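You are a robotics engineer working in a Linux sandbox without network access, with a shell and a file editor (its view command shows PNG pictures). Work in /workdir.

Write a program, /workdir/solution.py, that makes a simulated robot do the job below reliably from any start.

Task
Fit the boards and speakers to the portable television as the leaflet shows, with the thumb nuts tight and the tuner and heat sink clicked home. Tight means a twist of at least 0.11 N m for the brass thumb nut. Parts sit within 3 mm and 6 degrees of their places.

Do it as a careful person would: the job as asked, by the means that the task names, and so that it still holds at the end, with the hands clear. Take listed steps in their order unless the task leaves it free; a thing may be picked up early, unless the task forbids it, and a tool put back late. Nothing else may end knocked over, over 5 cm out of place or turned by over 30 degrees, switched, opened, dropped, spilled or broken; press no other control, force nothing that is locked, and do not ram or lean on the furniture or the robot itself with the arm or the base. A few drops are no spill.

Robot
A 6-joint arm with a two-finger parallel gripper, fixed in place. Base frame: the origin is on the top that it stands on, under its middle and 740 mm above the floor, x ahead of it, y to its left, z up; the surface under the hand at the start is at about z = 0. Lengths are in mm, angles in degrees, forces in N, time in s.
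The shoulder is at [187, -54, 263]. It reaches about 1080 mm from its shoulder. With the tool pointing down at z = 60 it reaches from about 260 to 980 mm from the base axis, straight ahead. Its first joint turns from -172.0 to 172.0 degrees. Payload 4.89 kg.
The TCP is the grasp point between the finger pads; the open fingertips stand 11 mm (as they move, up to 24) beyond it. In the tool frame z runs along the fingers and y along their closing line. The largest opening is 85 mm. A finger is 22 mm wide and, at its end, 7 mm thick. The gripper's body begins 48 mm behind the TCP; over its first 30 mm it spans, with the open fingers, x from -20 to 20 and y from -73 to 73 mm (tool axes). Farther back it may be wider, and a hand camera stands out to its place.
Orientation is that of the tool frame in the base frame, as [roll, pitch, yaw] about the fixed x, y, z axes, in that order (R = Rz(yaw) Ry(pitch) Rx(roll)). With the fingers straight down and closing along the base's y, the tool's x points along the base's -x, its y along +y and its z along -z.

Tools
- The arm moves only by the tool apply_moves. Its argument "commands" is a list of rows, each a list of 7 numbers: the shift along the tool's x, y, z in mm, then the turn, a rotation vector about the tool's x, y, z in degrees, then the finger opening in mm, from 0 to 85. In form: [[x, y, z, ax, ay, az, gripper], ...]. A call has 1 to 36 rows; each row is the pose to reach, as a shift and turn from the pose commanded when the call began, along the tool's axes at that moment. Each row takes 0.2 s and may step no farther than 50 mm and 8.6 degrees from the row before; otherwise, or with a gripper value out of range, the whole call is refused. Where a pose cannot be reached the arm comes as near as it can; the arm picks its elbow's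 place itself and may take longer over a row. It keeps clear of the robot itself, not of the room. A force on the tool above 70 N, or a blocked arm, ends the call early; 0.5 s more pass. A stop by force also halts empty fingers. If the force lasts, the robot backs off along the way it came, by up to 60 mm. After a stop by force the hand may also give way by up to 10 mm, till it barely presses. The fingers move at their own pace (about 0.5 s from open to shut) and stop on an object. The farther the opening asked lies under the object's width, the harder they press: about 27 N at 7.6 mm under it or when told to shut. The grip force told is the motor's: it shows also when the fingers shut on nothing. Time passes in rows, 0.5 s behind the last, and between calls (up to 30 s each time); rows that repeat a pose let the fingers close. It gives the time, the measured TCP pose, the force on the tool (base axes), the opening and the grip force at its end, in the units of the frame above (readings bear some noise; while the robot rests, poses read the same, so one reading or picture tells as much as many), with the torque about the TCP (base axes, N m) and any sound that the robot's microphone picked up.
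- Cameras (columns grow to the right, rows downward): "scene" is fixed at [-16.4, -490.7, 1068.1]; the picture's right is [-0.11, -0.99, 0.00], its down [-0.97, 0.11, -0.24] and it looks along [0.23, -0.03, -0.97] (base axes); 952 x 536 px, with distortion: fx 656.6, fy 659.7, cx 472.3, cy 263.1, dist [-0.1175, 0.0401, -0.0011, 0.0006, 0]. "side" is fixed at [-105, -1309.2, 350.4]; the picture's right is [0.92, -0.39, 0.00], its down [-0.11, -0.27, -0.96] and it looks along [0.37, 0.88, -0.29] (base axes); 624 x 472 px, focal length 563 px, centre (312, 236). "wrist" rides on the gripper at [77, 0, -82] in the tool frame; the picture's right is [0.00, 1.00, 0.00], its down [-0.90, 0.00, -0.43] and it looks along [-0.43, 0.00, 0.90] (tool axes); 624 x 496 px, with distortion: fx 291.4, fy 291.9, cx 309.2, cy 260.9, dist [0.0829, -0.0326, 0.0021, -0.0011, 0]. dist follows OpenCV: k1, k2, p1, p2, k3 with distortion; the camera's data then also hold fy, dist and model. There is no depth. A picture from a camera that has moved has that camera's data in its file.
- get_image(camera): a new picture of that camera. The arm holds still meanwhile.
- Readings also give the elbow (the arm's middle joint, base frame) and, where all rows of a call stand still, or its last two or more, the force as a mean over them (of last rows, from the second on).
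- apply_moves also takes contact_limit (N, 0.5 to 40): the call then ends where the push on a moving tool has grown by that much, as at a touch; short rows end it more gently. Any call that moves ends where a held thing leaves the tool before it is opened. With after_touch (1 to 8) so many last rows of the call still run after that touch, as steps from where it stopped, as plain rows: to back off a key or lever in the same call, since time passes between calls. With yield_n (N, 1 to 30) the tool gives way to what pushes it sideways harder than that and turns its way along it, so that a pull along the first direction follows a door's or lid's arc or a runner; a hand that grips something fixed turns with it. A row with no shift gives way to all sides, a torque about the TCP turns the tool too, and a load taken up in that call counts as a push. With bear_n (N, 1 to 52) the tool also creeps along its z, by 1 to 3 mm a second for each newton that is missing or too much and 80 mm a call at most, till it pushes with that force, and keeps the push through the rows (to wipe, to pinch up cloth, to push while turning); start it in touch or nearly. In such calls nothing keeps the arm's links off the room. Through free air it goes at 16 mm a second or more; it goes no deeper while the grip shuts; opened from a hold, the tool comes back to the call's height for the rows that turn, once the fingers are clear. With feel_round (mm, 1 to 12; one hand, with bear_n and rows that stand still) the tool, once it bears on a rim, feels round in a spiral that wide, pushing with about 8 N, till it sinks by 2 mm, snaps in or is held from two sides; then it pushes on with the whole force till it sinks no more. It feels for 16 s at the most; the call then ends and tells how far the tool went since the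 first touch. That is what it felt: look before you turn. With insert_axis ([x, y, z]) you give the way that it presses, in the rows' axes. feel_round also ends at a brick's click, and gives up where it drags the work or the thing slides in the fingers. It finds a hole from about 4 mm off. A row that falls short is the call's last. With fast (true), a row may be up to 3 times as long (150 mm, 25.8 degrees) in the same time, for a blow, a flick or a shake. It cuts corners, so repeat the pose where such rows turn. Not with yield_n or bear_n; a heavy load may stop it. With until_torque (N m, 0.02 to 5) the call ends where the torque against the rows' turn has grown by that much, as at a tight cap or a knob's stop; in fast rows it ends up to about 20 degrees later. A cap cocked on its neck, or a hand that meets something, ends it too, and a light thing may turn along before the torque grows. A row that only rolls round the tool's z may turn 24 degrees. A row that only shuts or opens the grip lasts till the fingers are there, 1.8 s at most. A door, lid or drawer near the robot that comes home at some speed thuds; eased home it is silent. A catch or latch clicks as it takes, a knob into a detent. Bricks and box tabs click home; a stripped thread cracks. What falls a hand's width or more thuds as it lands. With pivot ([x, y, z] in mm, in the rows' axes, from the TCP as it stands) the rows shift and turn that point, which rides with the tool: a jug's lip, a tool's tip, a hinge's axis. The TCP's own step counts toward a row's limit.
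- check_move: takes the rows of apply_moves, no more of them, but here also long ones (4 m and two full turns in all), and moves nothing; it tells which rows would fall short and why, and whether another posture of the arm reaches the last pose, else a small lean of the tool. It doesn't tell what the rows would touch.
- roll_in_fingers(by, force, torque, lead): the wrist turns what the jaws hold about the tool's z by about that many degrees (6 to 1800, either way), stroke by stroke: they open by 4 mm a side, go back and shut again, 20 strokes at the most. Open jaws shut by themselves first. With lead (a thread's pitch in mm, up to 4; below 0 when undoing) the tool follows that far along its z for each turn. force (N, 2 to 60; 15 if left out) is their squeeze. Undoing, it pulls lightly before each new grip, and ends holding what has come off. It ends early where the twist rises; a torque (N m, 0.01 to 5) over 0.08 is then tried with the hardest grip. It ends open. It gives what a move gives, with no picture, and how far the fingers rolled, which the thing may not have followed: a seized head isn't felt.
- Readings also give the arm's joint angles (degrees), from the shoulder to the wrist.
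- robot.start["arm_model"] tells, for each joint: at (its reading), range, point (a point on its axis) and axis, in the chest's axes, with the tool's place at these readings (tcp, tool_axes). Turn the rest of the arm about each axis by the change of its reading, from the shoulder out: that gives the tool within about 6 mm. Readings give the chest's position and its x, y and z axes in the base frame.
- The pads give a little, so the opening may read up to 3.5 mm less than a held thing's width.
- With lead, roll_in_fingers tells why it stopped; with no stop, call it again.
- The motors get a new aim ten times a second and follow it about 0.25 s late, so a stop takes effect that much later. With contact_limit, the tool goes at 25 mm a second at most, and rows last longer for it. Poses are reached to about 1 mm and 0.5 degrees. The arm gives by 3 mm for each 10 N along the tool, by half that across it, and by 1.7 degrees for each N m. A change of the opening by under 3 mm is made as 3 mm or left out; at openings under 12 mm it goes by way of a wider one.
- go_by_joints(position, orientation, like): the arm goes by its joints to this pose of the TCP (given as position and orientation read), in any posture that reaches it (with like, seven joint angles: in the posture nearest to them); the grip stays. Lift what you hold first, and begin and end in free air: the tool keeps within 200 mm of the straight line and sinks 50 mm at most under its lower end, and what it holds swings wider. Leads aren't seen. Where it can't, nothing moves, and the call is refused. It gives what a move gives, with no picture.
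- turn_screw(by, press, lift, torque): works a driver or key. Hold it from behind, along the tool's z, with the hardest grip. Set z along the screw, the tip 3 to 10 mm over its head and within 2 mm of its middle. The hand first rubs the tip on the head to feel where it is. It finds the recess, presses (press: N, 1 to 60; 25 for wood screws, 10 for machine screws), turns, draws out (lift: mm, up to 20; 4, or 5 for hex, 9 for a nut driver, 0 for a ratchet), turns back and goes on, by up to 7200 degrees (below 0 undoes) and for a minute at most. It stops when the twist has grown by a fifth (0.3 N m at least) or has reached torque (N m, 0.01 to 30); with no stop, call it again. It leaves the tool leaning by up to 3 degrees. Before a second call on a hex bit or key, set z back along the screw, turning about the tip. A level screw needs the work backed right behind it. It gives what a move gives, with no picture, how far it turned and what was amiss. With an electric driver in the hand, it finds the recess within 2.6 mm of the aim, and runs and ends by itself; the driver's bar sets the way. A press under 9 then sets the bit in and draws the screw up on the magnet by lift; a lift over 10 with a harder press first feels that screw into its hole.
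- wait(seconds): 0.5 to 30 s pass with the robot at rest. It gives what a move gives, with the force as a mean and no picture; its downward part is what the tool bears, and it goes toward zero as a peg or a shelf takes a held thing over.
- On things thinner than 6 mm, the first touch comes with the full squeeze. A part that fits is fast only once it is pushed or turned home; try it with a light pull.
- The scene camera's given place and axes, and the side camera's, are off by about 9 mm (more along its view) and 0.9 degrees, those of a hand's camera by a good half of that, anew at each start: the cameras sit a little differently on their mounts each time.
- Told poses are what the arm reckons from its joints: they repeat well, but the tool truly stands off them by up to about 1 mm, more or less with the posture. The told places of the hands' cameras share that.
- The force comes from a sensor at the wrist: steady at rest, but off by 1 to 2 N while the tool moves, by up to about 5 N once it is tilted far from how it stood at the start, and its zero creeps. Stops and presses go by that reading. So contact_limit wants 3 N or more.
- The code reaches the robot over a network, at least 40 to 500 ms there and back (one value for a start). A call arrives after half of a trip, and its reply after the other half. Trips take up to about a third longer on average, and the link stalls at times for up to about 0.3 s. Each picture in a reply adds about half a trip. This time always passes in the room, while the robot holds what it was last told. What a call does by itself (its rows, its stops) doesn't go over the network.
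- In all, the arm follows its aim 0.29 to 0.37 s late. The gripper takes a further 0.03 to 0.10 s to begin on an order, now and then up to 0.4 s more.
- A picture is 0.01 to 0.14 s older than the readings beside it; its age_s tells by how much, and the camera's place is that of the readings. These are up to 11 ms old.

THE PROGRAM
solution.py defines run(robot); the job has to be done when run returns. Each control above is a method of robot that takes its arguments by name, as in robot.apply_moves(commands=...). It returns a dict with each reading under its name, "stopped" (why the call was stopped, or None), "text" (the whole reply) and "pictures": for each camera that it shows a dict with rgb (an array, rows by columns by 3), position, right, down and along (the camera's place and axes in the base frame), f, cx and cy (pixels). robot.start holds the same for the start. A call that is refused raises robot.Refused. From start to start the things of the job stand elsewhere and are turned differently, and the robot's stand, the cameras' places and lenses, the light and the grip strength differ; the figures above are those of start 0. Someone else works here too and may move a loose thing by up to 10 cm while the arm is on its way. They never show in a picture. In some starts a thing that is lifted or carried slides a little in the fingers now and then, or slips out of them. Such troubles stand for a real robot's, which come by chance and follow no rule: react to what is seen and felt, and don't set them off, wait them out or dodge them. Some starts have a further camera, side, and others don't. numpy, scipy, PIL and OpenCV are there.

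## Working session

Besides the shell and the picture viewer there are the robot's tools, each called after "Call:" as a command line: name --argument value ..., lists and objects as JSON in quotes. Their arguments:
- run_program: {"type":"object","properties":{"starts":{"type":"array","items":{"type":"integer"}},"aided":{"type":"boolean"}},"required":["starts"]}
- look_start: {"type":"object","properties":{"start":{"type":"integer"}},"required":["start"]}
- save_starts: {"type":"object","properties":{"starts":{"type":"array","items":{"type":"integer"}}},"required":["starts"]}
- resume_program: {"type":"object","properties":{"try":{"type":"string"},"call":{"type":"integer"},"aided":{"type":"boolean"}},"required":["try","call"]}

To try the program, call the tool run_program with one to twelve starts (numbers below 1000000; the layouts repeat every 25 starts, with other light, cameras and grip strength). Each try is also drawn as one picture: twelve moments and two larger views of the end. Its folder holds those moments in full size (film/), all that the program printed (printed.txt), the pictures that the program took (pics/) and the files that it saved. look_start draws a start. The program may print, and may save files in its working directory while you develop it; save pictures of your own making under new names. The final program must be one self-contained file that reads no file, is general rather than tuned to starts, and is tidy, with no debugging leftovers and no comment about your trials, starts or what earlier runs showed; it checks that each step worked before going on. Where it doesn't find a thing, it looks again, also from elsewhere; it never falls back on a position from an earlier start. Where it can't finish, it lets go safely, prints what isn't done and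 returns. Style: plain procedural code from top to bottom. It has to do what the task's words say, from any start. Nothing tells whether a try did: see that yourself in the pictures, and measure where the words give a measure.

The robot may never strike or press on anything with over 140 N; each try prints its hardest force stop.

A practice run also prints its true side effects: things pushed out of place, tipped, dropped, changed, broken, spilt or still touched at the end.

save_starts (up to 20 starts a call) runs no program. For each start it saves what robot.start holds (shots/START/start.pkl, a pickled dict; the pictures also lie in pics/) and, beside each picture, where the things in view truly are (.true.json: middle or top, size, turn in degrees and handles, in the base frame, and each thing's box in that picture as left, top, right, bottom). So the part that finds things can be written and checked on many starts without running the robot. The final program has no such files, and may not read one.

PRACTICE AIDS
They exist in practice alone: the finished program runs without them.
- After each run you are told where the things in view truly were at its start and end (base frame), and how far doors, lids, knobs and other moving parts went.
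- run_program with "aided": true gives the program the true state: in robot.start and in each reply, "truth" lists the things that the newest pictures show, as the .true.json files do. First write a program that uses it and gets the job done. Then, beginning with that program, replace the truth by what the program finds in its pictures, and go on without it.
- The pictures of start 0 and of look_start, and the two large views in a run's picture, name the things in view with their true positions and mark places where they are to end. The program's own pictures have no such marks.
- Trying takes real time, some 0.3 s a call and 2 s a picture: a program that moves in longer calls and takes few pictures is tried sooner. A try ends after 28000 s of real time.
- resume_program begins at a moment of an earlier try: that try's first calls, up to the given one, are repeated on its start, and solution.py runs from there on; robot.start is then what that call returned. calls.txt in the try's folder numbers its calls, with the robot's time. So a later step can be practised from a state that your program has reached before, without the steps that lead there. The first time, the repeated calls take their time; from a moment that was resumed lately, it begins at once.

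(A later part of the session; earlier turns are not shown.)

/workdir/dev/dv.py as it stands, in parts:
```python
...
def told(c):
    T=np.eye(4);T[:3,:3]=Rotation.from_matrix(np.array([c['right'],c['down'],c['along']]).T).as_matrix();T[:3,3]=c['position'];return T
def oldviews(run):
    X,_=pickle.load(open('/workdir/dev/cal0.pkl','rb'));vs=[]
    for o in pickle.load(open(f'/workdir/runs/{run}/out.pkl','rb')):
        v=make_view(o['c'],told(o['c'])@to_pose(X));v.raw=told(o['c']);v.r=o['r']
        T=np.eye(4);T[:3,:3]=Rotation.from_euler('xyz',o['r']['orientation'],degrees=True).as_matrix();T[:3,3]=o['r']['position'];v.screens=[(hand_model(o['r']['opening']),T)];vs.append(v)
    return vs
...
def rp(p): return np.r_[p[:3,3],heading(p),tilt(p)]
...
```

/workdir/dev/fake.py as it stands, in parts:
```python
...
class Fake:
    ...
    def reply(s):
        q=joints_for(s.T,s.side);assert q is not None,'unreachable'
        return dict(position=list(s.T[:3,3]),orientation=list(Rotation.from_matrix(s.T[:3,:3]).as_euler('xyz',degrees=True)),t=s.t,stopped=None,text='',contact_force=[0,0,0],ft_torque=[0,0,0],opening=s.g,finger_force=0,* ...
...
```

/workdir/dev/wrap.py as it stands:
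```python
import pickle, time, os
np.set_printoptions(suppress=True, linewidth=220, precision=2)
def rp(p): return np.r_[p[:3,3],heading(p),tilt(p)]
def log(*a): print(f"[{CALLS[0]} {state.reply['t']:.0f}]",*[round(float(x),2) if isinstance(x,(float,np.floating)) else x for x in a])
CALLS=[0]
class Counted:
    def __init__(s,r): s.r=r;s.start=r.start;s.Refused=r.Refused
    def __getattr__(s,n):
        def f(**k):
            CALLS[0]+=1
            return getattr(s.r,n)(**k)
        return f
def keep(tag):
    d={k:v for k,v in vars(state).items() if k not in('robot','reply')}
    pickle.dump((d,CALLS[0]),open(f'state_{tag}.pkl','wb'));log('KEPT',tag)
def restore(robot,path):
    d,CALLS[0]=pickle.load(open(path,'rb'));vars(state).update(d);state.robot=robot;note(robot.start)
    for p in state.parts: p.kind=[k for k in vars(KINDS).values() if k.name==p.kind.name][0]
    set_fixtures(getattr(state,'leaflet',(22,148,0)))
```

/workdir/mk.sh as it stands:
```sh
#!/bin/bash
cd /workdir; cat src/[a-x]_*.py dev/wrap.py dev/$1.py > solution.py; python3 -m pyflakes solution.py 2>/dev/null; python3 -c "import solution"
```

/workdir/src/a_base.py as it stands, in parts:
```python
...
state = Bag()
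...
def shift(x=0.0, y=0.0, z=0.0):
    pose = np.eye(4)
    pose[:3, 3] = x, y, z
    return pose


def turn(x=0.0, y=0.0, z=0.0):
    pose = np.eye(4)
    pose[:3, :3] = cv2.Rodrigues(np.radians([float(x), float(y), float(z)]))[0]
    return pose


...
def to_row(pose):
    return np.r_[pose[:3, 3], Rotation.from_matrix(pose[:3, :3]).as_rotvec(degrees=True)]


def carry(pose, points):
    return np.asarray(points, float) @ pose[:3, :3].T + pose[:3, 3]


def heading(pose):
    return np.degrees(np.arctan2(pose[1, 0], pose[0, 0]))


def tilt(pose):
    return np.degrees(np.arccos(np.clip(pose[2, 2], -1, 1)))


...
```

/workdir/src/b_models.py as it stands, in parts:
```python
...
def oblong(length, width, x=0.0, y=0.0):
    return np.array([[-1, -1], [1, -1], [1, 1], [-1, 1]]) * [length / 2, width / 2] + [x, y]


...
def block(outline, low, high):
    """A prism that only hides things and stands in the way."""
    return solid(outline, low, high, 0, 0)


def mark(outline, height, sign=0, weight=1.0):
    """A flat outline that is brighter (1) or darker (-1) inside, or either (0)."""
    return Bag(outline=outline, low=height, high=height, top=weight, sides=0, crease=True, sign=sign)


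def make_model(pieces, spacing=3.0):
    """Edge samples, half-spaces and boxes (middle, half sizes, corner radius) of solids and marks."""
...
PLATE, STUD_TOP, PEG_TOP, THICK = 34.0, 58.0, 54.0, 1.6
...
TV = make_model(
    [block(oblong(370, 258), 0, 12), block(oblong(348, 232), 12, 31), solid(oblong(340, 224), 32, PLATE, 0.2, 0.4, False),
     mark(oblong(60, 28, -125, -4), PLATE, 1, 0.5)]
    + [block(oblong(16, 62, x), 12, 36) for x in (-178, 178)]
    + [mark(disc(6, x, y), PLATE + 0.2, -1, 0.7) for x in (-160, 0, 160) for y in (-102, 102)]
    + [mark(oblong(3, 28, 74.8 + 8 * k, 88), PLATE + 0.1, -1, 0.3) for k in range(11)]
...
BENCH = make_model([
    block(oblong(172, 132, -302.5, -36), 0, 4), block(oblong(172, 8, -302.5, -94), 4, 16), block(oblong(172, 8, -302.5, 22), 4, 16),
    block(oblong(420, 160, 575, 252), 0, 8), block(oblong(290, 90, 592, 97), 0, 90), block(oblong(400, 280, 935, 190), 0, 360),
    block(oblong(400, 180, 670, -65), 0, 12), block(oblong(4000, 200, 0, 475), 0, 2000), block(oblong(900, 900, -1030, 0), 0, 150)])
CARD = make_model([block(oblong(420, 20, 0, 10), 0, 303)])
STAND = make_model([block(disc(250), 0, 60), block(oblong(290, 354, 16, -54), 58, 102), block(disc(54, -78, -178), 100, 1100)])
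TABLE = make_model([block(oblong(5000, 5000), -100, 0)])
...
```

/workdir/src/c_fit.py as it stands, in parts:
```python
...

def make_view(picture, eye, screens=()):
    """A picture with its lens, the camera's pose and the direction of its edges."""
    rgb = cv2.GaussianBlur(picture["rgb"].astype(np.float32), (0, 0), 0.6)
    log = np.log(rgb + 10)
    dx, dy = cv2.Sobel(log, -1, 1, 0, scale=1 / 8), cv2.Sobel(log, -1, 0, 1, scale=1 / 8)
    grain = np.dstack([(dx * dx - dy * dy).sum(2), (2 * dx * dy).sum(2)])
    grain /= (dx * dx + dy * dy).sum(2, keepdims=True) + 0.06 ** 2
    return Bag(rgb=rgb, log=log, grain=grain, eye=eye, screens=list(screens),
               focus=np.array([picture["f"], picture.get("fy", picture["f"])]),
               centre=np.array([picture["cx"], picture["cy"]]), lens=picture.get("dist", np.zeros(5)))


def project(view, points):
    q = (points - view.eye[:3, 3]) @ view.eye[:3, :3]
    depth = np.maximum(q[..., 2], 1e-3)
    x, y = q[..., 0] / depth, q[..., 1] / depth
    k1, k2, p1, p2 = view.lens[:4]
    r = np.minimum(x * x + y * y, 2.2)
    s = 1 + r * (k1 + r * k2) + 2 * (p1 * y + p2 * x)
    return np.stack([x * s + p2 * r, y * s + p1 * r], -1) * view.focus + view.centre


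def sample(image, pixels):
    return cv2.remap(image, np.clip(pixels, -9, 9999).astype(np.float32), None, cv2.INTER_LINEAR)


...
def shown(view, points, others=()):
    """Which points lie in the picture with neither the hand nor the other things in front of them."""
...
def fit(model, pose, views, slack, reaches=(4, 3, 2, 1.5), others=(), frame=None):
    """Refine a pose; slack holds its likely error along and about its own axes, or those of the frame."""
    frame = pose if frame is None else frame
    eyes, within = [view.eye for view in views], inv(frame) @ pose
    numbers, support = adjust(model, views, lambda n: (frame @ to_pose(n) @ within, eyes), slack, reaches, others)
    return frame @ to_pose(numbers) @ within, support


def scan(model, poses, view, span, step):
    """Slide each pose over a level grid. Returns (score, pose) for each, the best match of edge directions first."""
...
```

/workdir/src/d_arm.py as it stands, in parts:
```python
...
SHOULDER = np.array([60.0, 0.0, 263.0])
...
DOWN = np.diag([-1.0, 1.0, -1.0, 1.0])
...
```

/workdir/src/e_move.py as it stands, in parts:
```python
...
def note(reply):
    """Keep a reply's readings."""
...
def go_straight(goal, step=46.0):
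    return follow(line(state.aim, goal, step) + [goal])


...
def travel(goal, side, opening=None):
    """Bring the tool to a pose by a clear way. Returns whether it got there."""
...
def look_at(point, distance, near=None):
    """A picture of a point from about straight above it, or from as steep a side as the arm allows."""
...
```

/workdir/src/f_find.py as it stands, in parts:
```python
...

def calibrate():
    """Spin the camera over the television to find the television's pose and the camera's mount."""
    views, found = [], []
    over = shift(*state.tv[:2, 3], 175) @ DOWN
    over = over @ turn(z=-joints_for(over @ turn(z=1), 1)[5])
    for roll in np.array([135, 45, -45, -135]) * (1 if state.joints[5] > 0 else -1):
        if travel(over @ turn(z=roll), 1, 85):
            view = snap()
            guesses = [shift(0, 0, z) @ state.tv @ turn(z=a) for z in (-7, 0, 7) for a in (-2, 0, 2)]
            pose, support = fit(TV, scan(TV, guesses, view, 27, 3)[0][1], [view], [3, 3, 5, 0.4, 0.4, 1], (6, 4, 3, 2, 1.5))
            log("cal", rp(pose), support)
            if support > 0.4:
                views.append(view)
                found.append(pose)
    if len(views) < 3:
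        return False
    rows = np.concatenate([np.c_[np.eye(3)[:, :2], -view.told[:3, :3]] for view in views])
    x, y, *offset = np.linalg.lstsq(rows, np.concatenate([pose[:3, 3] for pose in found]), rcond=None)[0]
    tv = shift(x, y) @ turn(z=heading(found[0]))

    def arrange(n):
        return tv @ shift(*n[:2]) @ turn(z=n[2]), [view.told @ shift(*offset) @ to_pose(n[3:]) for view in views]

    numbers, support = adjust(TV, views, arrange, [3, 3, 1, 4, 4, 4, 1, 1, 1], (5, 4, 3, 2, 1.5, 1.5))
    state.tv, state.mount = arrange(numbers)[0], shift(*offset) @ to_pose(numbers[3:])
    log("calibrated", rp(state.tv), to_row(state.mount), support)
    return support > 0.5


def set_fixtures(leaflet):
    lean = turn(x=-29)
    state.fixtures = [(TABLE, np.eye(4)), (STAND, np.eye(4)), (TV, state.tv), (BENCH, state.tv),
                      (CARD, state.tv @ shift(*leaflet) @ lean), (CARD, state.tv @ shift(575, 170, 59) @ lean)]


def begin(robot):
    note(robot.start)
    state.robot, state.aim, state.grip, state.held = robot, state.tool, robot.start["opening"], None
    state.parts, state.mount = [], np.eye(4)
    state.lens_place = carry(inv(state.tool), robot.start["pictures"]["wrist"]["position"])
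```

```bash
cd /workdir; python3 - <<'E'
s=open('src/b_models.py').read()
s=s.replace("CARD = make_model([block(oblong(420, 20, 0, 10), 0, 303)])",
"CARD = make_model([block(oblong(420, 303, 0, 151.5), -20, -0.5), mark(oblong(420, 303, 0, 151.5), 0, 1)], 10)\nCARD_FOOT = make_model([block(oblong(424, 165, 0, 90), 0, 5)])")
open('src/b_models.py','w').write(s)
s=open('src/c_fit.py').read()
s+='''# ---------------------------------------------------------------- spotting things by outline and colour

def likeness(colours, ranges):
    """How well colours (redness, blueness, brightness) lie within ranges, from 0 to 1."""
    low, high = np.transpose(ranges).astype(np.float32)
    return np.clip(np.minimum(colours - low, high - colours).min(-1) / 0.12 + 0.5, 0, 1)


def make_map(view, height, span, pitch, others):
    """The picture laid flat on a level plane round the place that the camera looks at, with colours and edge directions."""
    ahead = view.eye[:3, :3] @ [0, -0.2, 1]
    middle = view.eye[:3, 3] + ahead * (height - view.eye[2, 3]) / min(ahead[2], -0.6)
    ticks = np.arange(-span, span, pitch, dtype=np.float32)
    points = np.dstack([*np.meshgrid(ticks + middle[0], ticks + middle[1]), np.full((len(ticks),) * 2, height)])
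    log = sample(view.log, project(view, points))
    coarse = points[2::4, 2::4]
    visible = shown(view, coarse.reshape(-1, 3), others).reshape(coarse.shape[:2])
    level = log.mean(2)
    usual = np.median(level[2::4, 2::4][visible]) if visible.any() else 0
    colours = np.dstack([log[..., 0] - log[..., 1] - state.white[0], log[..., 2] - log[..., 1] - state.white[1], level - usual])
    return Bag(view=view, points=points, pitch=pitch, colours=colours.astype(np.float32), grain=edge_directions(log),
               visible=cv2.resize(visible.astype(np.float32), level.shape))


def spot(look, flat, most):
    """The likeliest poses of a thing on a map: where its top's outline and its colour both match."""
    shrink = max(1, round(look.pitch / flat.pitch))
    pitch = shrink * flat.pitch
    colour, grain, points = (cv2.resize(image, None, fx=1 / shrink, fy=1 / shrink, interpolation=cv2.INTER_AREA) for image in
                             (likeness(flat.colours, look.colour) * flat.visible, flat.grain, flat.points))
    grain = cv2.split(cv2.GaussianBlur(grain, (0, 0), 0.7))
    model = look.model
    top = (model.face[:, 2] > 0.5) & (np.abs(model.points[:, 2] - look.height) < 2.1)
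    size = int(norm(model.points[top, :2], axis=1).max() / pitch) + 6
    best, best_yaw = np.zeros_like(colour), np.zeros_like(colour)
    for yaw in look.yaws:
        spin = turn(z=yaw)
        face, edges = np.zeros((2 * size + 1,) * 2, np.float32), np.zeros((2, 2 * size + 1, 2 * size + 1), np.float32)
        for outline in look.patches:
            cv2.fillPoly(face, [np.round(16 * (outline @ spin[:2, :2].T / pitch + size)).astype(np.int32)], 1.0, shift=4)
        x, y = np.round(carry(spin, model.points[top])[:, :2] / pitch + size).astype(int).T
        a, b = carry(spin, model.along[top])[:, :2].T
        for kernel, wanted in zip(edges, (b * b - a * a, -2 * a * b)):
            np.add.at(kernel, (y, x), wanted * model.weight[top] / model.weight[top].sum())
        score = sum(map(correlate, grain, edges)) * np.maximum(correlate(colour, face / face.sum()), 0)
        best_yaw[score > best] = yaw
        best = np.maximum(best, score)
    found = []
    while len(found) < most and best.max() > 0.08:
        y, x = np.unravel_index(best.argmax(), best.shape)
        found.append(Bag(score=best[y, x], point=points[y, x], yaw=best_yaw[y, x]))
        cv2.circle(best, (int(x), int(y)), int(0.7 * size), 0, -1)
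    return found


def correlate(image, kernel):
    return cv2.filter2D(image, -1, kernel, borderType=cv2.BORDER_CONSTANT)


def along_sight(view, point, height):
    """Where the line of sight through a point meets another height."""
    eye = view.eye[:3, 3]
    return eye + (point - eye) * (height - eye[2]) / (point[2] - eye[2])


'''
a=s.index('def make_view(');b=s.index('def project(')
s=s[:a]+'''def edge_directions(log):
    """The doubled angle of the edge at each pixel, as a vector that is about 1 long on a clear edge."""
    dx, dy = cv2.Sobel(log, -1, 1, 0, scale=1 / 8), cv2.Sobel(log, -1, 0, 1, scale=1 / 8)
    ones = np.ones((1, 3), np.float32)
    xx, yy, xy = (cv2.transform(product, ones) for product in (dx * dx, dy * dy, dx * dy))
    return np.dstack([xx - yy, 2 * xy]) / (xx + yy + 0.06 ** 2)[..., None]


def make_view(picture, eye, screens=()):
    """A picture with its lens, the camera's pose and the things that ride in front of the camera."""
    rgb = cv2.GaussianBlur(picture["rgb"].astype(np.float32), (0, 0), 0.6)
    log = np.log(rgb + 10)
    return Bag(rgb=rgb, log=log, grain=edge_directions(log), eye=eye, screens=list(screens),
               focus=np.array([picture["f"], picture.get("fy", picture["f"])]),
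               centre=np.array([picture["cx"], picture["cy"]]), lens=picture.get("dist", np.zeros(5)))


'''+s[b:]
s=s.replace("cv2.transform(product, ones) for product in","cv2.transform(square, ones) for square in")
open('src/c_fit.py','w').write(s)
s=open('src/f_find.py').read()
a=s.index('def set_fixtures');
s=s[:a]
s=s.replace('''def calibrate():''','''TV_LOOK = Bag(model=TV, height=PLATE, pitch=5, yaws=range(0, 180, 2), colour=[(0.45, 1.3), (-1.0, 0), (-2, 2)],
              patches=[oblong(10, 54, x) for x in (-178, 178)])


def find_tv():
    """Look round from high up till a picture shows the television. Returns that view, or None."""
    first = np.degrees(np.arctan2(*(state.tool[:2, 3] - SHOULDER[:2])[::-1]))
    if not go_straight(shift(0, 0, max(430 - state.tool[2, 3], 0)) @ state.aim):
        return None
    for lean, pan in product((10, 30), sorted(range(-80, 101, 30), key=lambda pan: abs(pan - 0.6 * first))):
        tool = shift(*SHOULDER[:2]) @ turn(z=pan) @ shift(380, 0, 440) @ turn(y=-lean) @ DOWN
        if not travel(tool, 1, 85):
            continue
        view = snap()
        guesses = [shift(*found.point[:2]) @ turn(z=found.yaw + flip)
                   for found in spot(TV_LOOK, make_map(view, PLATE, 600, 2.5, state.fixtures), 2) for flip in (0, 180)]
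        fits = [fit(TV, guess, [view], [5, 5, 8, 0.5, 0.5, 2], (6, 4, 3, 2, 1.5), state.fixtures) for guess in guesses]
        pose, support = max(fits, key=lambda result: result[1], default=(None, 0))
        log("tv", pan, [(rp(p), round(s, 2)) for p, s in fits])
        if support > 0.45:
            state.tv = shift(*pose[:2, 3]) @ turn(z=heading(pose))
            return view
    return None


def set_up_room(view):
    """Put the bench's fixtures round the television and measure where the leaflet stands."""
    lean = turn(x=61)
    state.fixtures = state.fixtures[:2] + [(TV, state.tv), (BENCH, state.tv), (CARD, state.tv @ shift(575, 170, 59) @ lean)]
    guesses = [state.tv @ shift(x, 165) @ lean for x in range(-200, 201, 80)]
    leaflet, support = fit(CARD, scan(CARD, guesses, view, 40, 4)[0][1], [view], [5, 3, 3, 1, 0.3, 0.3], (6, 4, 3, 2))
    log("leaflet", to_row(inv(state.tv) @ leaflet), support)
    state.fixtures += [(CARD, leaflet), (CARD_FOOT, leaflet @ inv(lean))]


def calibrate():''')
s=s.replace('''    log("calibrated"''','''    plate = carry(state.tv, [(x, y, PLATE) for x in range(-90, 70, 10) for y in range(-90, 91, 10)])
    colours = np.concatenate([sample(view.log, project(view, plate[shown(view, plate)])[None])[0] for view in views])
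    state.white = np.median(colours[:, [0, 2]] - colours[:, [1]], axis=0)
    log("calibrated"''').replace("to_row(state.mount), support)","to_row(state.mount), support, state.white)")
s+='''def begin(robot):
    note(robot.start)
    state.robot, state.aim, state.grip, state.held = robot, state.tool, robot.start["opening"], None
    state.parts, state.mount, state.white = [], np.eye(4), np.zeros(2)
    state.fixtures = [(TABLE, np.eye(4)), (STAND, np.eye(4))]
    state.lens_place = carry(inv(state.tool), robot.start["pictures"]["wrist"]["position"])


'''
open('src/f_find.py','w').write(s)
s=open('dev/wrap.py').read()
s=s.replace("    set_fixtures(getattr(state,'leaflet',(22,148,0)))\n","")
s+='''
_snap=snap;VIEWS=[]
def snap():
    v=_snap();v.call=CALLS[0];VIEWS.append(dict(call=CALLS[0],told=v.told,tool=state.tool,opening=state.reply['opening'],mount=state.mount));return v
def dump():
    pickle.dump((VIEWS,{k:v for k,v in vars(state).items() if k in('tv','mount','white','fixtures')}),open('views.pkl','wb'))
'''
open('dev/wrap.py','w').write(s)
E
cat > dev/t9.py <<'E'
from dv import *
import time
log=print;state.white=np.zeros(2);state.fixtures=[(TABLE,np.eye(4)),(STAND,np.eye(4))]
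for v in oldviews('008_start0')[23:28]:
    v.eye=v.raw;t=time.time();f=spot(TV_LOOK,make_map(v,PLATE,600,2.5,state.fixtures[:2]),2);print(f,time.time()-t)
    if not f: continue
    fits=[fit(TV,shift(*f[0].point[:2])@turn(z=f[0].yaw+a),[v],[5,5,8,.5,.5,2],(6,4,3,2,1.5),state.fixtures[:2]) for a in(0,180)];print([(rp(p),s) for p,s in fits])
    p=max(fits,key=lambda a:a[1])[0];state.tv=shift(*p[:2,3])@turn(z=heading(p));set_up_room(v);print(time.time()-t)
E
cd dev; python3 t9.py
```

```text
[namespace(score=np.float32(0.11278183), point=array([ 274.51, -434.65,   34.  ]), yaw=np.float32(90.0))] 1.1675362586975098
[(array([ 272.57, -435.78,   -7.08,   90.4 ,    0.09]), np.float64(0.48218298064320153)), (array([ 272.75, -435.66,   -5.83,  -89.62,    0.13]), np.float64(0.8974946190323928))]Traceback (most recent call last):
  File "/workdir/dev/t9.py", line 8, in <module>
    p=max(fits,key=lambda a:a[1])[0];state.tv=shift(*p[:2,3])@turn(z=heading(p));set_up_room(v);print(time.time()-t)
                                                                                 ~~~~~~~~~~~^^^
  File "<string>", line 743, in set_up_room
NameError: name 'log' is not defined
```

```bash
cd /workdir; python3 - <<'E'
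s=open('src/c_fit.py').read()
s=s.replace('''    model = look.model
    top = (model.face[:, 2] > 0.5) & (np.abs(model.points[:, 2] - look.height) < 2.1)
    size = int(norm(model.points[top, :2], axis=1).max() / pitch) + 6
''','''    model = make_model([mark(outline, 0) for outline in look.outlines], pitch)
    size = int(norm(model.points, axis=1).max() / pitch) + 3
''').replace("model.points[top])","model.points)").replace("model.along[top]","model.along").replace("wanted * model.weight[top] / model.weight[top].sum()","wanted / len(wanted)")
s=s.replace('''def spot(look''','''def make_look(outlines, height, pitch, yaws, colour, patches=None):
    """How a thing's top looks: its outlines, and its colour within the first of them or within the patches."""
    return Bag(outlines=outlines, height=height, pitch=pitch, yaws=yaws, colour=colour, patches=patches or outlines[:1])


def spot(look''')
open('src/c_fit.py','w').write(s)
s=open('src/f_find.py').read()
a=s.index('TV_LOOK =');b=s.index('def find_tv')
s=s[:a]+'''TV_LOOK = make_look([oblong(340, 224)], PLATE, 5, range(0, 180, 2), [(0.35, 1.4), (-1.2, 0.1), (-2, 2)],
                    [oblong(6, 50, x) for x in (-178, 178)])


'''+s[b:]
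open('src/f_find.py','w').write(s)
E
echo "log=print" >> dev/dv.py; cd dev; python3 t9.py
```

```text
[namespace(score=np.float32(0.5848322), point=array([ 274.51, -429.65,   34.  ]), yaw=np.float32(90.0)), namespace(score=np.float32(0.12665763), point=array([249.51, -79.65,  34.  ]), yaw=np.float32(94.0))] 1.2876193523406982
[(array([ 272.59, -435.73,   -7.  ,   90.41,    0.09]), np.float64(0.4866202502028856)), (array([ 272.75, -435.64,   -5.81,  -89.62,    0.14]), np.float64(0.8976667806607276))]
leaflet [ 23.1  145.67  -1.8   60.45  -0.22  -0.04] 0.9706850707452365
1.4417388439178467
[namespace(score=np.float32(0.6337792), point=array([ 274.05, -430.05,   34.  ]), yaw=np.float32(90.0)), namespace(score=np.float32(0.19295423), point=array([264.05, -80.05,  34.  ]), yaw=np.float32(90.0))] 1.2531170845031738
[(array([ 273.32, -435.44,   -6.35,   90.37,    0.21]), np.float64(0.5106456899155649)), (array([ 273.38, -435.56,   -5.66,  -89.65,    0.12]), np.float64(0.8738851220270311))]
leaflet [ 23.01 146.18  -1.97  60.5   -0.31  -0.08] 0.9570583185135614
1.4117987155914307
[namespace(score=np.float32(0.67928666), point=array([ 270.76, -439.52,   34.  ]), yaw=np.float32(90.0))] 1.2623066902160645
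[(array([ 272.04, -435.38,   -6.14,   90.4 ,    0.21]), np.float64(0.5137684935136241)), (array([ 272.01, -435.62,   -5.29,  -89.64,    0.19]), np.float64(0.9129741669430732))]
leaflet [ 23.09 146.33  -2.05  60.75   0.09  -0.11] 0.9586534290639621
1.4173853397369385
[namespace(score=np.float32(0.3014255), point=array([ 270.65, -439.26,   34.  ]), yaw=np.float32(90.0)), namespace(score=np.float32(0.08440586), point=array([ 305.65, -794.26,   34.  ]), yaw=np.float32(100.0))] 1.2565712928771973
[(array([ 270.9 , -434.92,   -5.6 ,   90.44,    0.16]), np.float64(0.5352422605001638)), (array([ 270.9 , -435.23,   -5.06,  -89.62,    0.19]), np.float64(0.8905721317900358))]
leaflet [ 23.16 146.27  -1.17  60.86   0.23  -0.14] 0.9734150640555003
1.387336254119873
[] 1.2572832107543945
```

```bash
cd /workdir; sed -i 's/if support > 0.45:/if support > 0.62:/' src/f_find.py; cat > dev/m4.py <<'E'
def log(*a):
    if a[0]!='cal': print(f"[{CALLS[0]} {state.reply['t']:.0f}]",*[round(float(x),2) if isinstance(x,(float,np.floating)) else x for x in a],file=open('log.txt','a'))
def run(robot):
    robot=Counted(robot);begin(robot)
    v=find_tv()
    if v is None: print('NO TV');dump();return
    set_up_room(v);ok=calibrate();v.eye=v.told@state.mount;set_up_room(v)
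    spots=[carry(state.tv,[x,y,0]) for x,y in ((-370,150),(-370,-80),(0,-240),(330,-200),(330,130))]
    while spots:
        spots.sort(key=lambda p:norm(p[:2]-state.tool[:2,3]));p=spots.pop(0);r=look_at(p,380);log('survey',carry(inv(state.tv),p),r is not None,state.side,tilt(state.tool@DOWN))
    dump()
E
./mk.sh m4
```

```text
(no output)
```

Call:
run_program --starts '[104,111,112,114,119,121]'

```text
start 104: the program crashed; ended at 0 s after 1 calls; force stops 0; side effects: none; picture: runs/013_start104/film.png
truly, at the start (base frame, mm): white spacer middle [91.0, -418.0, 6.0], turned -118.0 degrees; blue bush middle [71.0, -454.0, 5.0], turned -103.0 degrees; white spacer middle [28.0, -401.0, 6.0], turned -133.0 degrees; blue bush middle [181.0, -530.0, 5.0], turned 159.0 degrees; white spacer middle [56.0, -540.0, 6.0], turned -57.0 degrees; blue bush middle [154.0, -653.0, 5.0], turned -10.0 degrees; white spacer middle [71.0, -635.0, 6.0], turned 166.0 degrees; blue bush middle [12.0, -490.0, 5.0], turned 19.0 degrees; slim speaker middle [390.0, 122.0, 12.0], turned 14.0 degrees; slim speaker middle [408.0, -572.0, 12.0], turned -47.0 degrees; brown supply board middle [232.0, -30.0, 28.0], turned 0.0 degrees; green signal board middle [238.0, 144.0, 16.0], turned -120.0 degrees; brass thumb nut middle [246.0, -689.0, 7.0], turned -34.0 degrees; brass thumb nut middle [411.0, -357.0, 7.0], turned -76.0 degrees; brass thumb nut middle [312.0, -594.0, 7.0], turned -4.0 degrees; brass thumb nut middle [364.0, -663.0, 7.0], turned -122.0 degrees
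truly, at the end (base frame, mm): white spacer middle [91.0, -418.0, 6.0], turned -118.0 degrees; blue bush middle [71.0, -454.0, 5.0], turned -103.0 degrees; white spacer middle [28.0, -401.0, 6.0], turned -133.0 degrees; blue bush middle [181.0, -530.0, 5.0], turned 159.0 degrees; white spacer middle [56.0, -540.0, 6.0], turned -57.0 degrees; blue bush middle [154.0, -653.0, 5.0], turned -10.0 degrees; white spacer middle [71.0, -635.0, 6.0], turned 166.0 degrees; blue bush middle [12.0, -490.0, 5.0], turned 19.0 degrees; slim speaker middle [390.0, 122.0, 12.0], turned 14.0 degrees; slim speaker middle [408.0, -572.0, 12.0], turned -47.0 degrees; brown supply board middle [232.0, -30.0, 28.0], turned 0.0 degrees; green signal board middle [238.0, 144.0, 16.0], turned -120.0 degrees; brass thumb nut middle [246.0, -689.0, 7.0], turned -34.0 degrees; brass thumb nut middle [411.0, -357.0, 7.0], turned -76.0 degrees; brass thumb nut middle [312.0, -594.0, 7.0], turned -4.0 degrees; brass thumb nut middle [364.0, -663.0, 7.0], turned -122.0 degrees
Traceback (most recent call last):
  File "solution.py", line 951, in run
    v=find_tv()
  File "solution.py", line 723, in find_tv
    if not go_straight(shift(0, 0, max(430 - state.tool[2, 3], 0)) @ state.aim):
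           ~~~~~~~~~~~^^^^^^^^^^^^^^^^^^^^^^^^^^^^^^^^^^^^^^^^^^^^^^^^^^^^^^^^^
  File "solution.py", line 538, in go_straight
    return follow(line(state.aim, goal, step) + [goal])
  File "solution.py", line 527, in follow
    note(state.robot.apply_moves(commands=rows_for(poses[:count]), **options))
         ~~~~~~~~~~~~~~~~~~~~~~~^^^^^^^^^^^^^^^^^^^^^^^^^^^^^^^^^^^^^^^^^^^^^
  File "solution.py", line 933, in f
    return getattr(s.r,n)(**k)
           ~~~~~~~~~~~~~~^^^^^
Refused: 85.3 is not a number from 0 to 85

start 111: the program crashed; ended at 0 s after 1 calls; force stops 0; side effects: none; picture: runs/013_start111/film.png
truly, at the start (base frame, mm): white spacer middle [505.0, -156.0, 6.0], turned -113.0 degrees; blue bush middle [493.0, -110.0, 5.0], turned 20.0 degrees; blue bush middle [372.0, -213.0, 5.0], turned -104.0 degrees; white spacer middle [418.0, -44.0, 6.0], turned -120.0 degrees; blue bush middle [292.0, -212.0, 5.0], turned 173.0 degrees; blue bush middle [376.0, -247.0, 5.0], turned -178.0 degrees; slim speaker middle [1013.0, -428.0, 12.0], turned 25.0 degrees; slim speaker middle [286.0, -464.0, 12.0], turned 87.0 degrees; brown supply board middle [870.0, -282.0, 28.0], turned -90.0 degrees; green signal board middle [1020.0, -281.0, 11.0], turned 178.0 degrees; brass thumb nut middle [395.0, -348.0, 7.0], turned 64.0 degrees; brass thumb nut middle [343.0, -498.0, 7.0], turned 43.0 degrees; brass thumb nut middle [201.0, -301.0, 7.0], turned 175.0 degrees; brass thumb nut middle [304.0, -559.0, 7.0], turned 98.0 degrees; silver tuner middle [380.0, -422.0, 8.0], turned 86.0 degrees; black heat sink middle [222.0, -375.0, 10.0], turned -165.0 degrees
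truly, at the end (base frame, mm): white spacer middle [505.0, -156.0, 6.0], turned -113.0 degrees; blue bush middle [493.0, -110.0, 5.0], turned 20.0 degrees; blue bush middle [372.0, -213.0, 5.0], turned -104.0 degrees; white spacer middle [418.0, -44.0, 6.0], turned -120.0 degrees; blue bush middle [292.0, -212.0, 5.0], turned 173.0 degrees; blue bush middle [376.0, -247.0, 5.0], turned -178.0 degrees; slim speaker middle [1013.0, -428.0, 12.0], turned 25.0 degrees; slim speaker middle [286.0, -464.0, 12.0], turned 87.0 degrees; brown supply board middle [870.0, -282.0, 28.0], turned -90.0 degrees; green signal board middle [1020.0, -281.0, 11.0], turned 178.0 degrees; brass thumb nut middle [395.0, -348.0, 7.0], turned 64.0 degrees; brass thumb nut middle [343.0, -498.0, 7.0], turned 43.0 degrees; brass thumb nut middle [201.0, -301.0, 7.0], turned 175.0 degrees; brass thumb nut middle [304.0, -559.0, 7.0], turned 98.0 degrees; silver tuner middle [380.0, -422.0, 8.0], turned 86.0 degrees; black heat sink middle [222.0, -375.0, 10.0], turned -165.0 degrees
Traceback (most recent call last):
  File "solution.py", line 951, in run
    v=find_tv()
  File "solution.py", line 723, in find_tv
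    if not go_straight(shift(0, 0, max(430 - state.tool[2, 3], 0)) @ state.aim):
           ~~~~~~~~~~~^^^^^^^^^^^^^^^^^^^^^^^^^^^^^^^^^^^^^^^^^^^^^^^^^^^^^^^^^
  File "solution.py", line 538, in go_straight
    return follow(line(state.aim, goal, step) + [goal])
  File "solution.py", line 527, in follow
    note(state.robot.apply_moves(commands=rows_for(poses[:count]), **options))
         ~~~~~~~~~~~~~~~~~~~~~~~^^^^^^^^^^^^^^^^^^^^^^^^^^^^^^^^^^^^^^^^^^^^^
  File "solution.py", line 933, in f
    return getattr(s.r,n)(**k)
           ~~~~~~~~~~~~~~^^^^^
Refused: 85.3 is not a number from 0 to 85

start 112: the program crashed; ended at 0 s after 1 calls; force stops 0; side effects: none; picture: runs/013_start112/film.png
truly, at the start (base frame, mm): white spacer middle [516.0, -119.0, 6.0], turned 106.0 degrees; blue bush middle [300.0, -264.0, 5.0], turned 167.0 degrees; white spacer middle [441.0, -75.0, 6.0], turned 141.0 degrees; blue bush middle [608.0, -65.0, 5.0], turned 162.0 degrees; white spacer middle [604.0, -139.0, 6.0], turned 79.0 degrees; blue bush middle [529.0, -78.0, 5.0], turned 72.0 degrees; white spacer middle [483.0, -248.0, 6.0], turned 26.0 degrees; blue bush middle [469.0, -141.0, 5.0], turned -161.0 degrees; slim speaker middle [993.0, -448.0, 12.0], turned -144.0 degrees; slim speaker middle [405.0, -432.0, 12.0], turned 176.0 degrees; brown supply board middle [970.0, -282.0, 28.0], turned -90.0 degrees; green signal board middle [1060.0, -282.0, 23.0], turned -90.0 degrees; brass thumb nut middle [330.0, -326.0, 7.0], turned 118.0 degrees; brass thumb nut middle [438.0, -498.0, 7.0], turned -15.0 degrees; brass thumb nut middle [314.0, -371.0, 7.0], turned 128.0 degrees; brass thumb nut middle [376.0, -365.0, 7.0], turned -115.0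 degrees
truly, at the end (base frame, mm): white spacer middle [516.0, -119.0, 6.0], turned 106.0 degrees; blue bush middle [300.0, -264.0, 5.0], turned 167.0 degrees; white spacer middle [441.0, -75.0, 6.0], turned 141.0 degrees; blue bush middle [608.0, -65.0, 5.0], turned 162.0 degrees; white spacer middle [604.0, -139.0, 6.0], turned 79.0 degrees; blue bush middle [529.0, -78.0, 5.0], turned 72.0 degrees; white spacer middle [483.0, -248.0, 6.0], turned 26.0 degrees; blue bush middle [469.0, -141.0, 5.0], turned -161.0 degrees; slim speaker middle [993.0, -448.0, 12.0], turned -144.0 degrees; slim speaker middle [405.0, -432.0, 12.0], turned 176.0 degrees; brown supply board middle [970.0, -282.0, 28.0], turned -90.0 degrees; green signal board middle [1060.0, -282.0, 23.0], turned -90.0 degrees; brass thumb nut middle [330.0, -326.0, 7.0], turned 118.0 degrees; brass thumb nut middle [438.0, -498.0, 7.0], turned -15.0 degrees; brass thumb nut middle [314.0, -371.0, 7.0], turned 128.0 degrees; brass thumb nut middle [376.0, -365.0, 7.0], turned -115.0 degrees
Traceback (most recent call last):
  File "solution.py", line 951, in run
    v=find_tv()
  File "solution.py", line 723, in find_tv
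    if not go_straight(shift(0, 0, max(430 - state.tool[2, 3], 0)) @ state.aim):
           ~~~~~~~~~~~^^^^^^^^^^^^^^^^^^^^^^^^^^^^^^^^^^^^^^^^^^^^^^^^^^^^^^^^^
  File "solution.py", line 538, in go_straight
    return follow(line(state.aim, goal, step) + [goal])
  File "solution.py", line 527, in follow
    note(state.robot.apply_moves(commands=rows_for(poses[:count]), **options))
         ~~~~~~~~~~~~~~~~~~~~~~~^^^^^^^^^^^^^^^^^^^^^^^^^^^^^^^^^^^^^^^^^^^^^
  File "solution.py", line 933, in f
    return getattr(s.r,n)(**k)
           ~~~~~~~~~~~~~~^^^^^
Refused: 85.1 is not a number from 0 to 85

start 114: the program crashed; ended at 0 s after 1 calls; force stops 0; side effects: none; picture: runs/013_start114/film.png
truly, at the start (base frame, mm): white spacer middle [464.0, -110.0, 6.0], turned 3.0 degrees; blue bush middle [316.0, -234.0, 5.0], turned 24.0 degrees; white spacer middle [471.0, -204.0, 6.0], turned -118.0 degrees; blue bush middle [546.0, -288.0, 5.0], turned 63.0 degrees; white spacer middle [351.0, -274.0, 6.0], turned -60.0 degrees; blue bush middle [439.0, -163.0, 5.0], turned 69.0 degrees; white spacer middle [410.0, -270.0, 6.0], turned 49.0 degrees; blue bush middle [431.0, -306.0, 5.0], turned -68.0 degrees; slim speaker middle [309.0, 510.0, 12.0], turned 77.0 degrees; slim speaker middle [683.0, -131.0, 12.0], turned 72.0 degrees; brown supply board middle [150.0, 249.0, 28.0], turned 45.0 degrees; green signal board middle [53.0, 376.0, 10.0], turned -60.0 degrees; brass thumb nut middle [565.0, -153.0, 7.0], turned 138.0 degrees; brass thumb nut middle [746.0, 35.0, 7.0], turned 161.0 degrees; brass thumb nut middle [724.0, 90.0, 7.0], turned 110.0 degrees; brass thumb nut middle [651.0, -52.0, 7.0], turned -174.0 degrees
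truly, at the end (base frame, mm): white spacer middle [464.0, -110.0, 6.0], turned 3.0 degrees; blue bush middle [316.0, -234.0, 5.0], turned 24.0 degrees; white spacer middle [471.0, -204.0, 6.0], turned -118.0 degrees; blue bush middle [546.0, -288.0, 5.0], turned 63.0 degrees; white spacer middle [351.0, -274.0, 6.0], turned -60.0 degrees; blue bush middle [439.0, -163.0, 5.0], turned 69.0 degrees; white spacer middle [410.0, -270.0, 6.0], turned 49.0 degrees; blue bush middle [431.0, -306.0, 5.0], turned -68.0 degrees; slim speaker middle [309.0, 510.0, 12.0], turned 77.0 degrees; slim speaker middle [683.0, -131.0, 12.0], turned 72.0 degrees; brown supply board middle [150.0, 249.0, 28.0], turned 45.0 degrees; green signal board middle [53.0, 376.0, 10.0], turned -60.0 degrees; brass thumb nut middle [565.0, -153.0, 7.0], turned 138.0 degrees; brass thumb nut middle [746.0, 35.0, 7.0], turned 161.0 degrees; brass thumb nut middle [724.0, 90.0, 7.0], turned 110.0 degrees; brass thumb nut middle [651.0, -52.0, 7.0], turned -174.0 degrees
Traceback (most recent call last):
  File "solution.py", line 951, in run
    v=find_tv()
  File "solution.py", line 723, in find_tv
    if not go_straight(shift(0, 0, max(430 - state.tool[2, 3], 0)) @ state.aim):
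           ~~~~~~~~~~~^^^^^^^^^^^^^^^^^^^^^^^^^^^^^^^^^^^^^^^^^^^^^^^^^^^^^^^^^
  File "solution.py", line 538, in go_straight
    return follow(line(state.aim, goal, step) + [goal])
  File "solution.py", line 527, in follow
    note(state.robot.apply_moves(commands=rows_for(poses[:count]), **options))
         ~~~~~~~~~~~~~~~~~~~~~~~^^^^^^^^^^^^^^^^^^^^^^^^^^^^^^^^^^^^^^^^^^^^^
  File "solution.py", line 933, in f
    return getattr(s.r,n)(**k)
           ~~~~~~~~~~~~~~^^^^^
Refused: 85.3 is not a number from 0 to 85

start 119: the program crashed; ended at 0 s after 1 calls; force stops 0; side effects: none; picture: runs/013_start119/film.png
truly, at the start (base frame, mm): white spacer middle [565.0, -388.0, 6.0], turned 155.0 degrees; blue bush middle [387.0, -488.0, 5.0], turned 19.0 degrees; white spacer middle [532.0, -443.0, 6.0], turned 147.0 degrees; blue bush middle [603.0, -449.0, 5.0], turned 105.0 degrees; white spacer middle [401.0, -549.0, 6.0], turned -109.0 degrees; blue bush middle [418.0, -332.0, 5.0], turned -122.0 degrees; white spacer middle [682.0, -560.0, 6.0], turned 53.0 degrees; blue bush middle [609.0, -648.0, 5.0], turned -18.0 degrees; slim speaker middle [356.0, 299.0, 12.0], turned 61.0 degrees; slim speaker middle [762.0, -292.0, 12.0], turned -49.0 degrees; brown supply board middle [256.0, 1.0, 28.0], turned 45.0 degrees; green signal board middle [164.0, 158.0, 18.0], turned -35.0 degrees; brass thumb nut middle [635.0, -297.0, 7.0], turned -29.0 degrees; brass thumb nut middle [709.0, -224.0, 7.0], turned -135.0 degrees; brass thumb nut middle [720.0, -426.0, 7.0], turned 49.0 degrees; brass thumb nut middle [695.0, -297.0, 7.0], turned -52.0 degrees
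truly, at the end (base frame, mm): white spacer middle [565.0, -388.0, 6.0], turned 155.0 degrees; blue bush middle [387.0, -488.0, 5.0], turned 19.0 degrees; white spacer middle [532.0, -443.0, 6.0], turned 147.0 degrees; blue bush middle [603.0, -449.0, 5.0], turned 105.0 degrees; white spacer middle [401.0, -549.0, 6.0], turned -109.0 degrees; blue bush middle [418.0, -332.0, 5.0], turned -122.0 degrees; white spacer middle [682.0, -560.0, 6.0], turned 53.0 degrees; blue bush middle [609.0, -648.0, 5.0], turned -18.0 degrees; slim speaker middle [356.0, 299.0, 12.0], turned 61.0 degrees; slim speaker middle [762.0, -292.0, 12.0], turned -49.0 degrees; brown supply board middle [256.0, 1.0, 28.0], turned 45.0 degrees; green signal board middle [164.0, 158.0, 18.0], turned -35.0 degrees; brass thumb nut middle [635.0, -297.0, 7.0], turned -29.0 degrees; brass thumb nut middle [709.0, -224.0, 7.0], turned -135.0 degrees; brass thumb nut middle [720.0, -426.0, 7.0], turned 49.0 degrees; brass thumb nut middle [695.0, -297.0, 7.0], turned -52.0 degrees
Traceback (most recent call last):
  File "solution.py", line 951, in run
    v=find_tv()
  File "solution.py", line 723, in find_tv
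    if not go_straight(shift(0, 0, max(430 - state.tool[2, 3], 0)) @ state.aim):
           ~~~~~~~~~~~^^^^^^^^^^^^^^^^^^^^^^^^^^^^^^^^^^^^^^^^^^^^^^^^^^^^^^^^^
  File "solution.py", line 538, in go_straight
    return follow(line(state.aim, goal, step) + [goal])
  File "solution.py", line 527, in follow
    note(state.robot.apply_moves(commands=rows_for(poses[:count]), **options))
         ~~~~~~~~~~~~~~~~~~~~~~~^^^^^^^^^^^^^^^^^^^^^^^^^^^^^^^^^^^^^^^^^^^^^
  File "solution.py", line 933, in f
    return getattr(s.r,n)(**k)
           ~~~~~~~~~~~~~~^^^^^
Refused: 85.1 is not a number from 0 to 85

start 121: the program crashed; ended at 0 s after 1 calls; force stops 0; side effects: none; picture: runs/013_start121/film.png
truly, at the start (base frame, mm): white spacer middle [241.0, -735.0, 6.0], turned -43.0 degrees; blue bush middle [94.0, -692.0, 5.0], turned 171.0 degrees; white spacer middle [99.0, -545.0, 6.0], turned -160.0 degrees; blue bush middle [111.0, -510.0, 5.0], turned 21.0 degrees; white spacer middle [185.0, -692.0, 6.0], turned 105.0 degrees; blue bush middle [193.0, -657.0, 5.0], turned -106.0 degrees; white spacer middle [227.0, -842.0, 6.0], turned -147.0 degrees; blue bush middle [260.0, -633.0, 5.0], turned -180.0 degrees; slim speaker middle [515.0, -100.0, 12.0], turned -155.0 degrees; slim speaker middle [591.0, -690.0, 12.0], turned 28.0 degrees; brown supply board middle [118.0, -364.0, 12.0], turned 69.0 degrees; green signal board middle [317.0, 25.0, 16.0], turned -180.0 degrees; brass thumb nut middle [291.0, -832.0, 7.0], turned -13.0 degrees; brass thumb nut middle [413.0, -641.0, 7.0], turned -79.0 degrees; brass thumb nut middle [366.0, -598.0, 7.0], turned 55.0 degrees; brass thumb nut middle [437.0, -801.0, 7.0], turned 120.0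 degrees
truly, at the end (base frame, mm): white spacer middle [241.0, -735.0, 6.0], turned -43.0 degrees; blue bush middle [94.0, -692.0, 5.0], turned 171.0 degrees; white spacer middle [99.0, -545.0, 6.0], turned -160.0 degrees; blue bush middle [111.0, -510.0, 5.0], turned 21.0 degrees; white spacer middle [185.0, -692.0, 6.0], turned 105.0 degrees; blue bush middle [193.0, -657.0, 5.0], turned -106.0 degrees; white spacer middle [227.0, -842.0, 6.0], turned -147.0 degrees; blue bush middle [260.0, -633.0, 5.0], turned -180.0 degrees; slim speaker middle [515.0, -100.0, 12.0], turned -155.0 degrees; slim speaker middle [591.0, -690.0, 12.0], turned 28.0 degrees; brown supply board middle [118.0, -364.0, 12.0], turned 69.0 degrees; green signal board middle [317.0, 25.0, 16.0], turned -180.0 degrees; brass thumb nut middle [291.0, -832.0, 7.0], turned -13.0 degrees; brass thumb nut middle [413.0, -641.0, 7.0], turned -79.0 degrees; brass thumb nut middle [366.0, -598.0, 7.0], turned 55.0 degrees; brass thumb nut middle [437.0, -801.0, 7.0], turned 120.0 degrees
Traceback (most recent call last):
  File "solution.py", line 951, in run
    v=find_tv()
  File "solution.py", line 723, in find_tv
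    if not go_straight(shift(0, 0, max(430 - state.tool[2, 3], 0)) @ state.aim):
           ~~~~~~~~~~~^^^^^^^^^^^^^^^^^^^^^^^^^^^^^^^^^^^^^^^^^^^^^^^^^^^^^^^^^
  File "solution.py", line 538, in go_straight
    return follow(line(state.aim, goal, step) + [goal])
  File "solution.py", line 527, in follow
    note(state.robot.apply_moves(commands=rows_for(poses[:count]), **options))
         ~~~~~~~~~~~~~~~~~~~~~~~^^^^^^^^^^^^^^^^^^^^^^^^^^^^^^^^^^^^^^^^^^^^^
  File "solution.py", line 933, in f
    return getattr(s.r,n)(**k)
           ~~~~~~~~~~~~~~^^^^^
Refused: 85.1 is not a number from 0 to 85
```

```bash
cd /workdir; tail -n 20 runs/013*/log.txt | cut -c1-200
```

```text
tail: cannot open 'runs/013*/log.txt' for reading: No such file or directory
```

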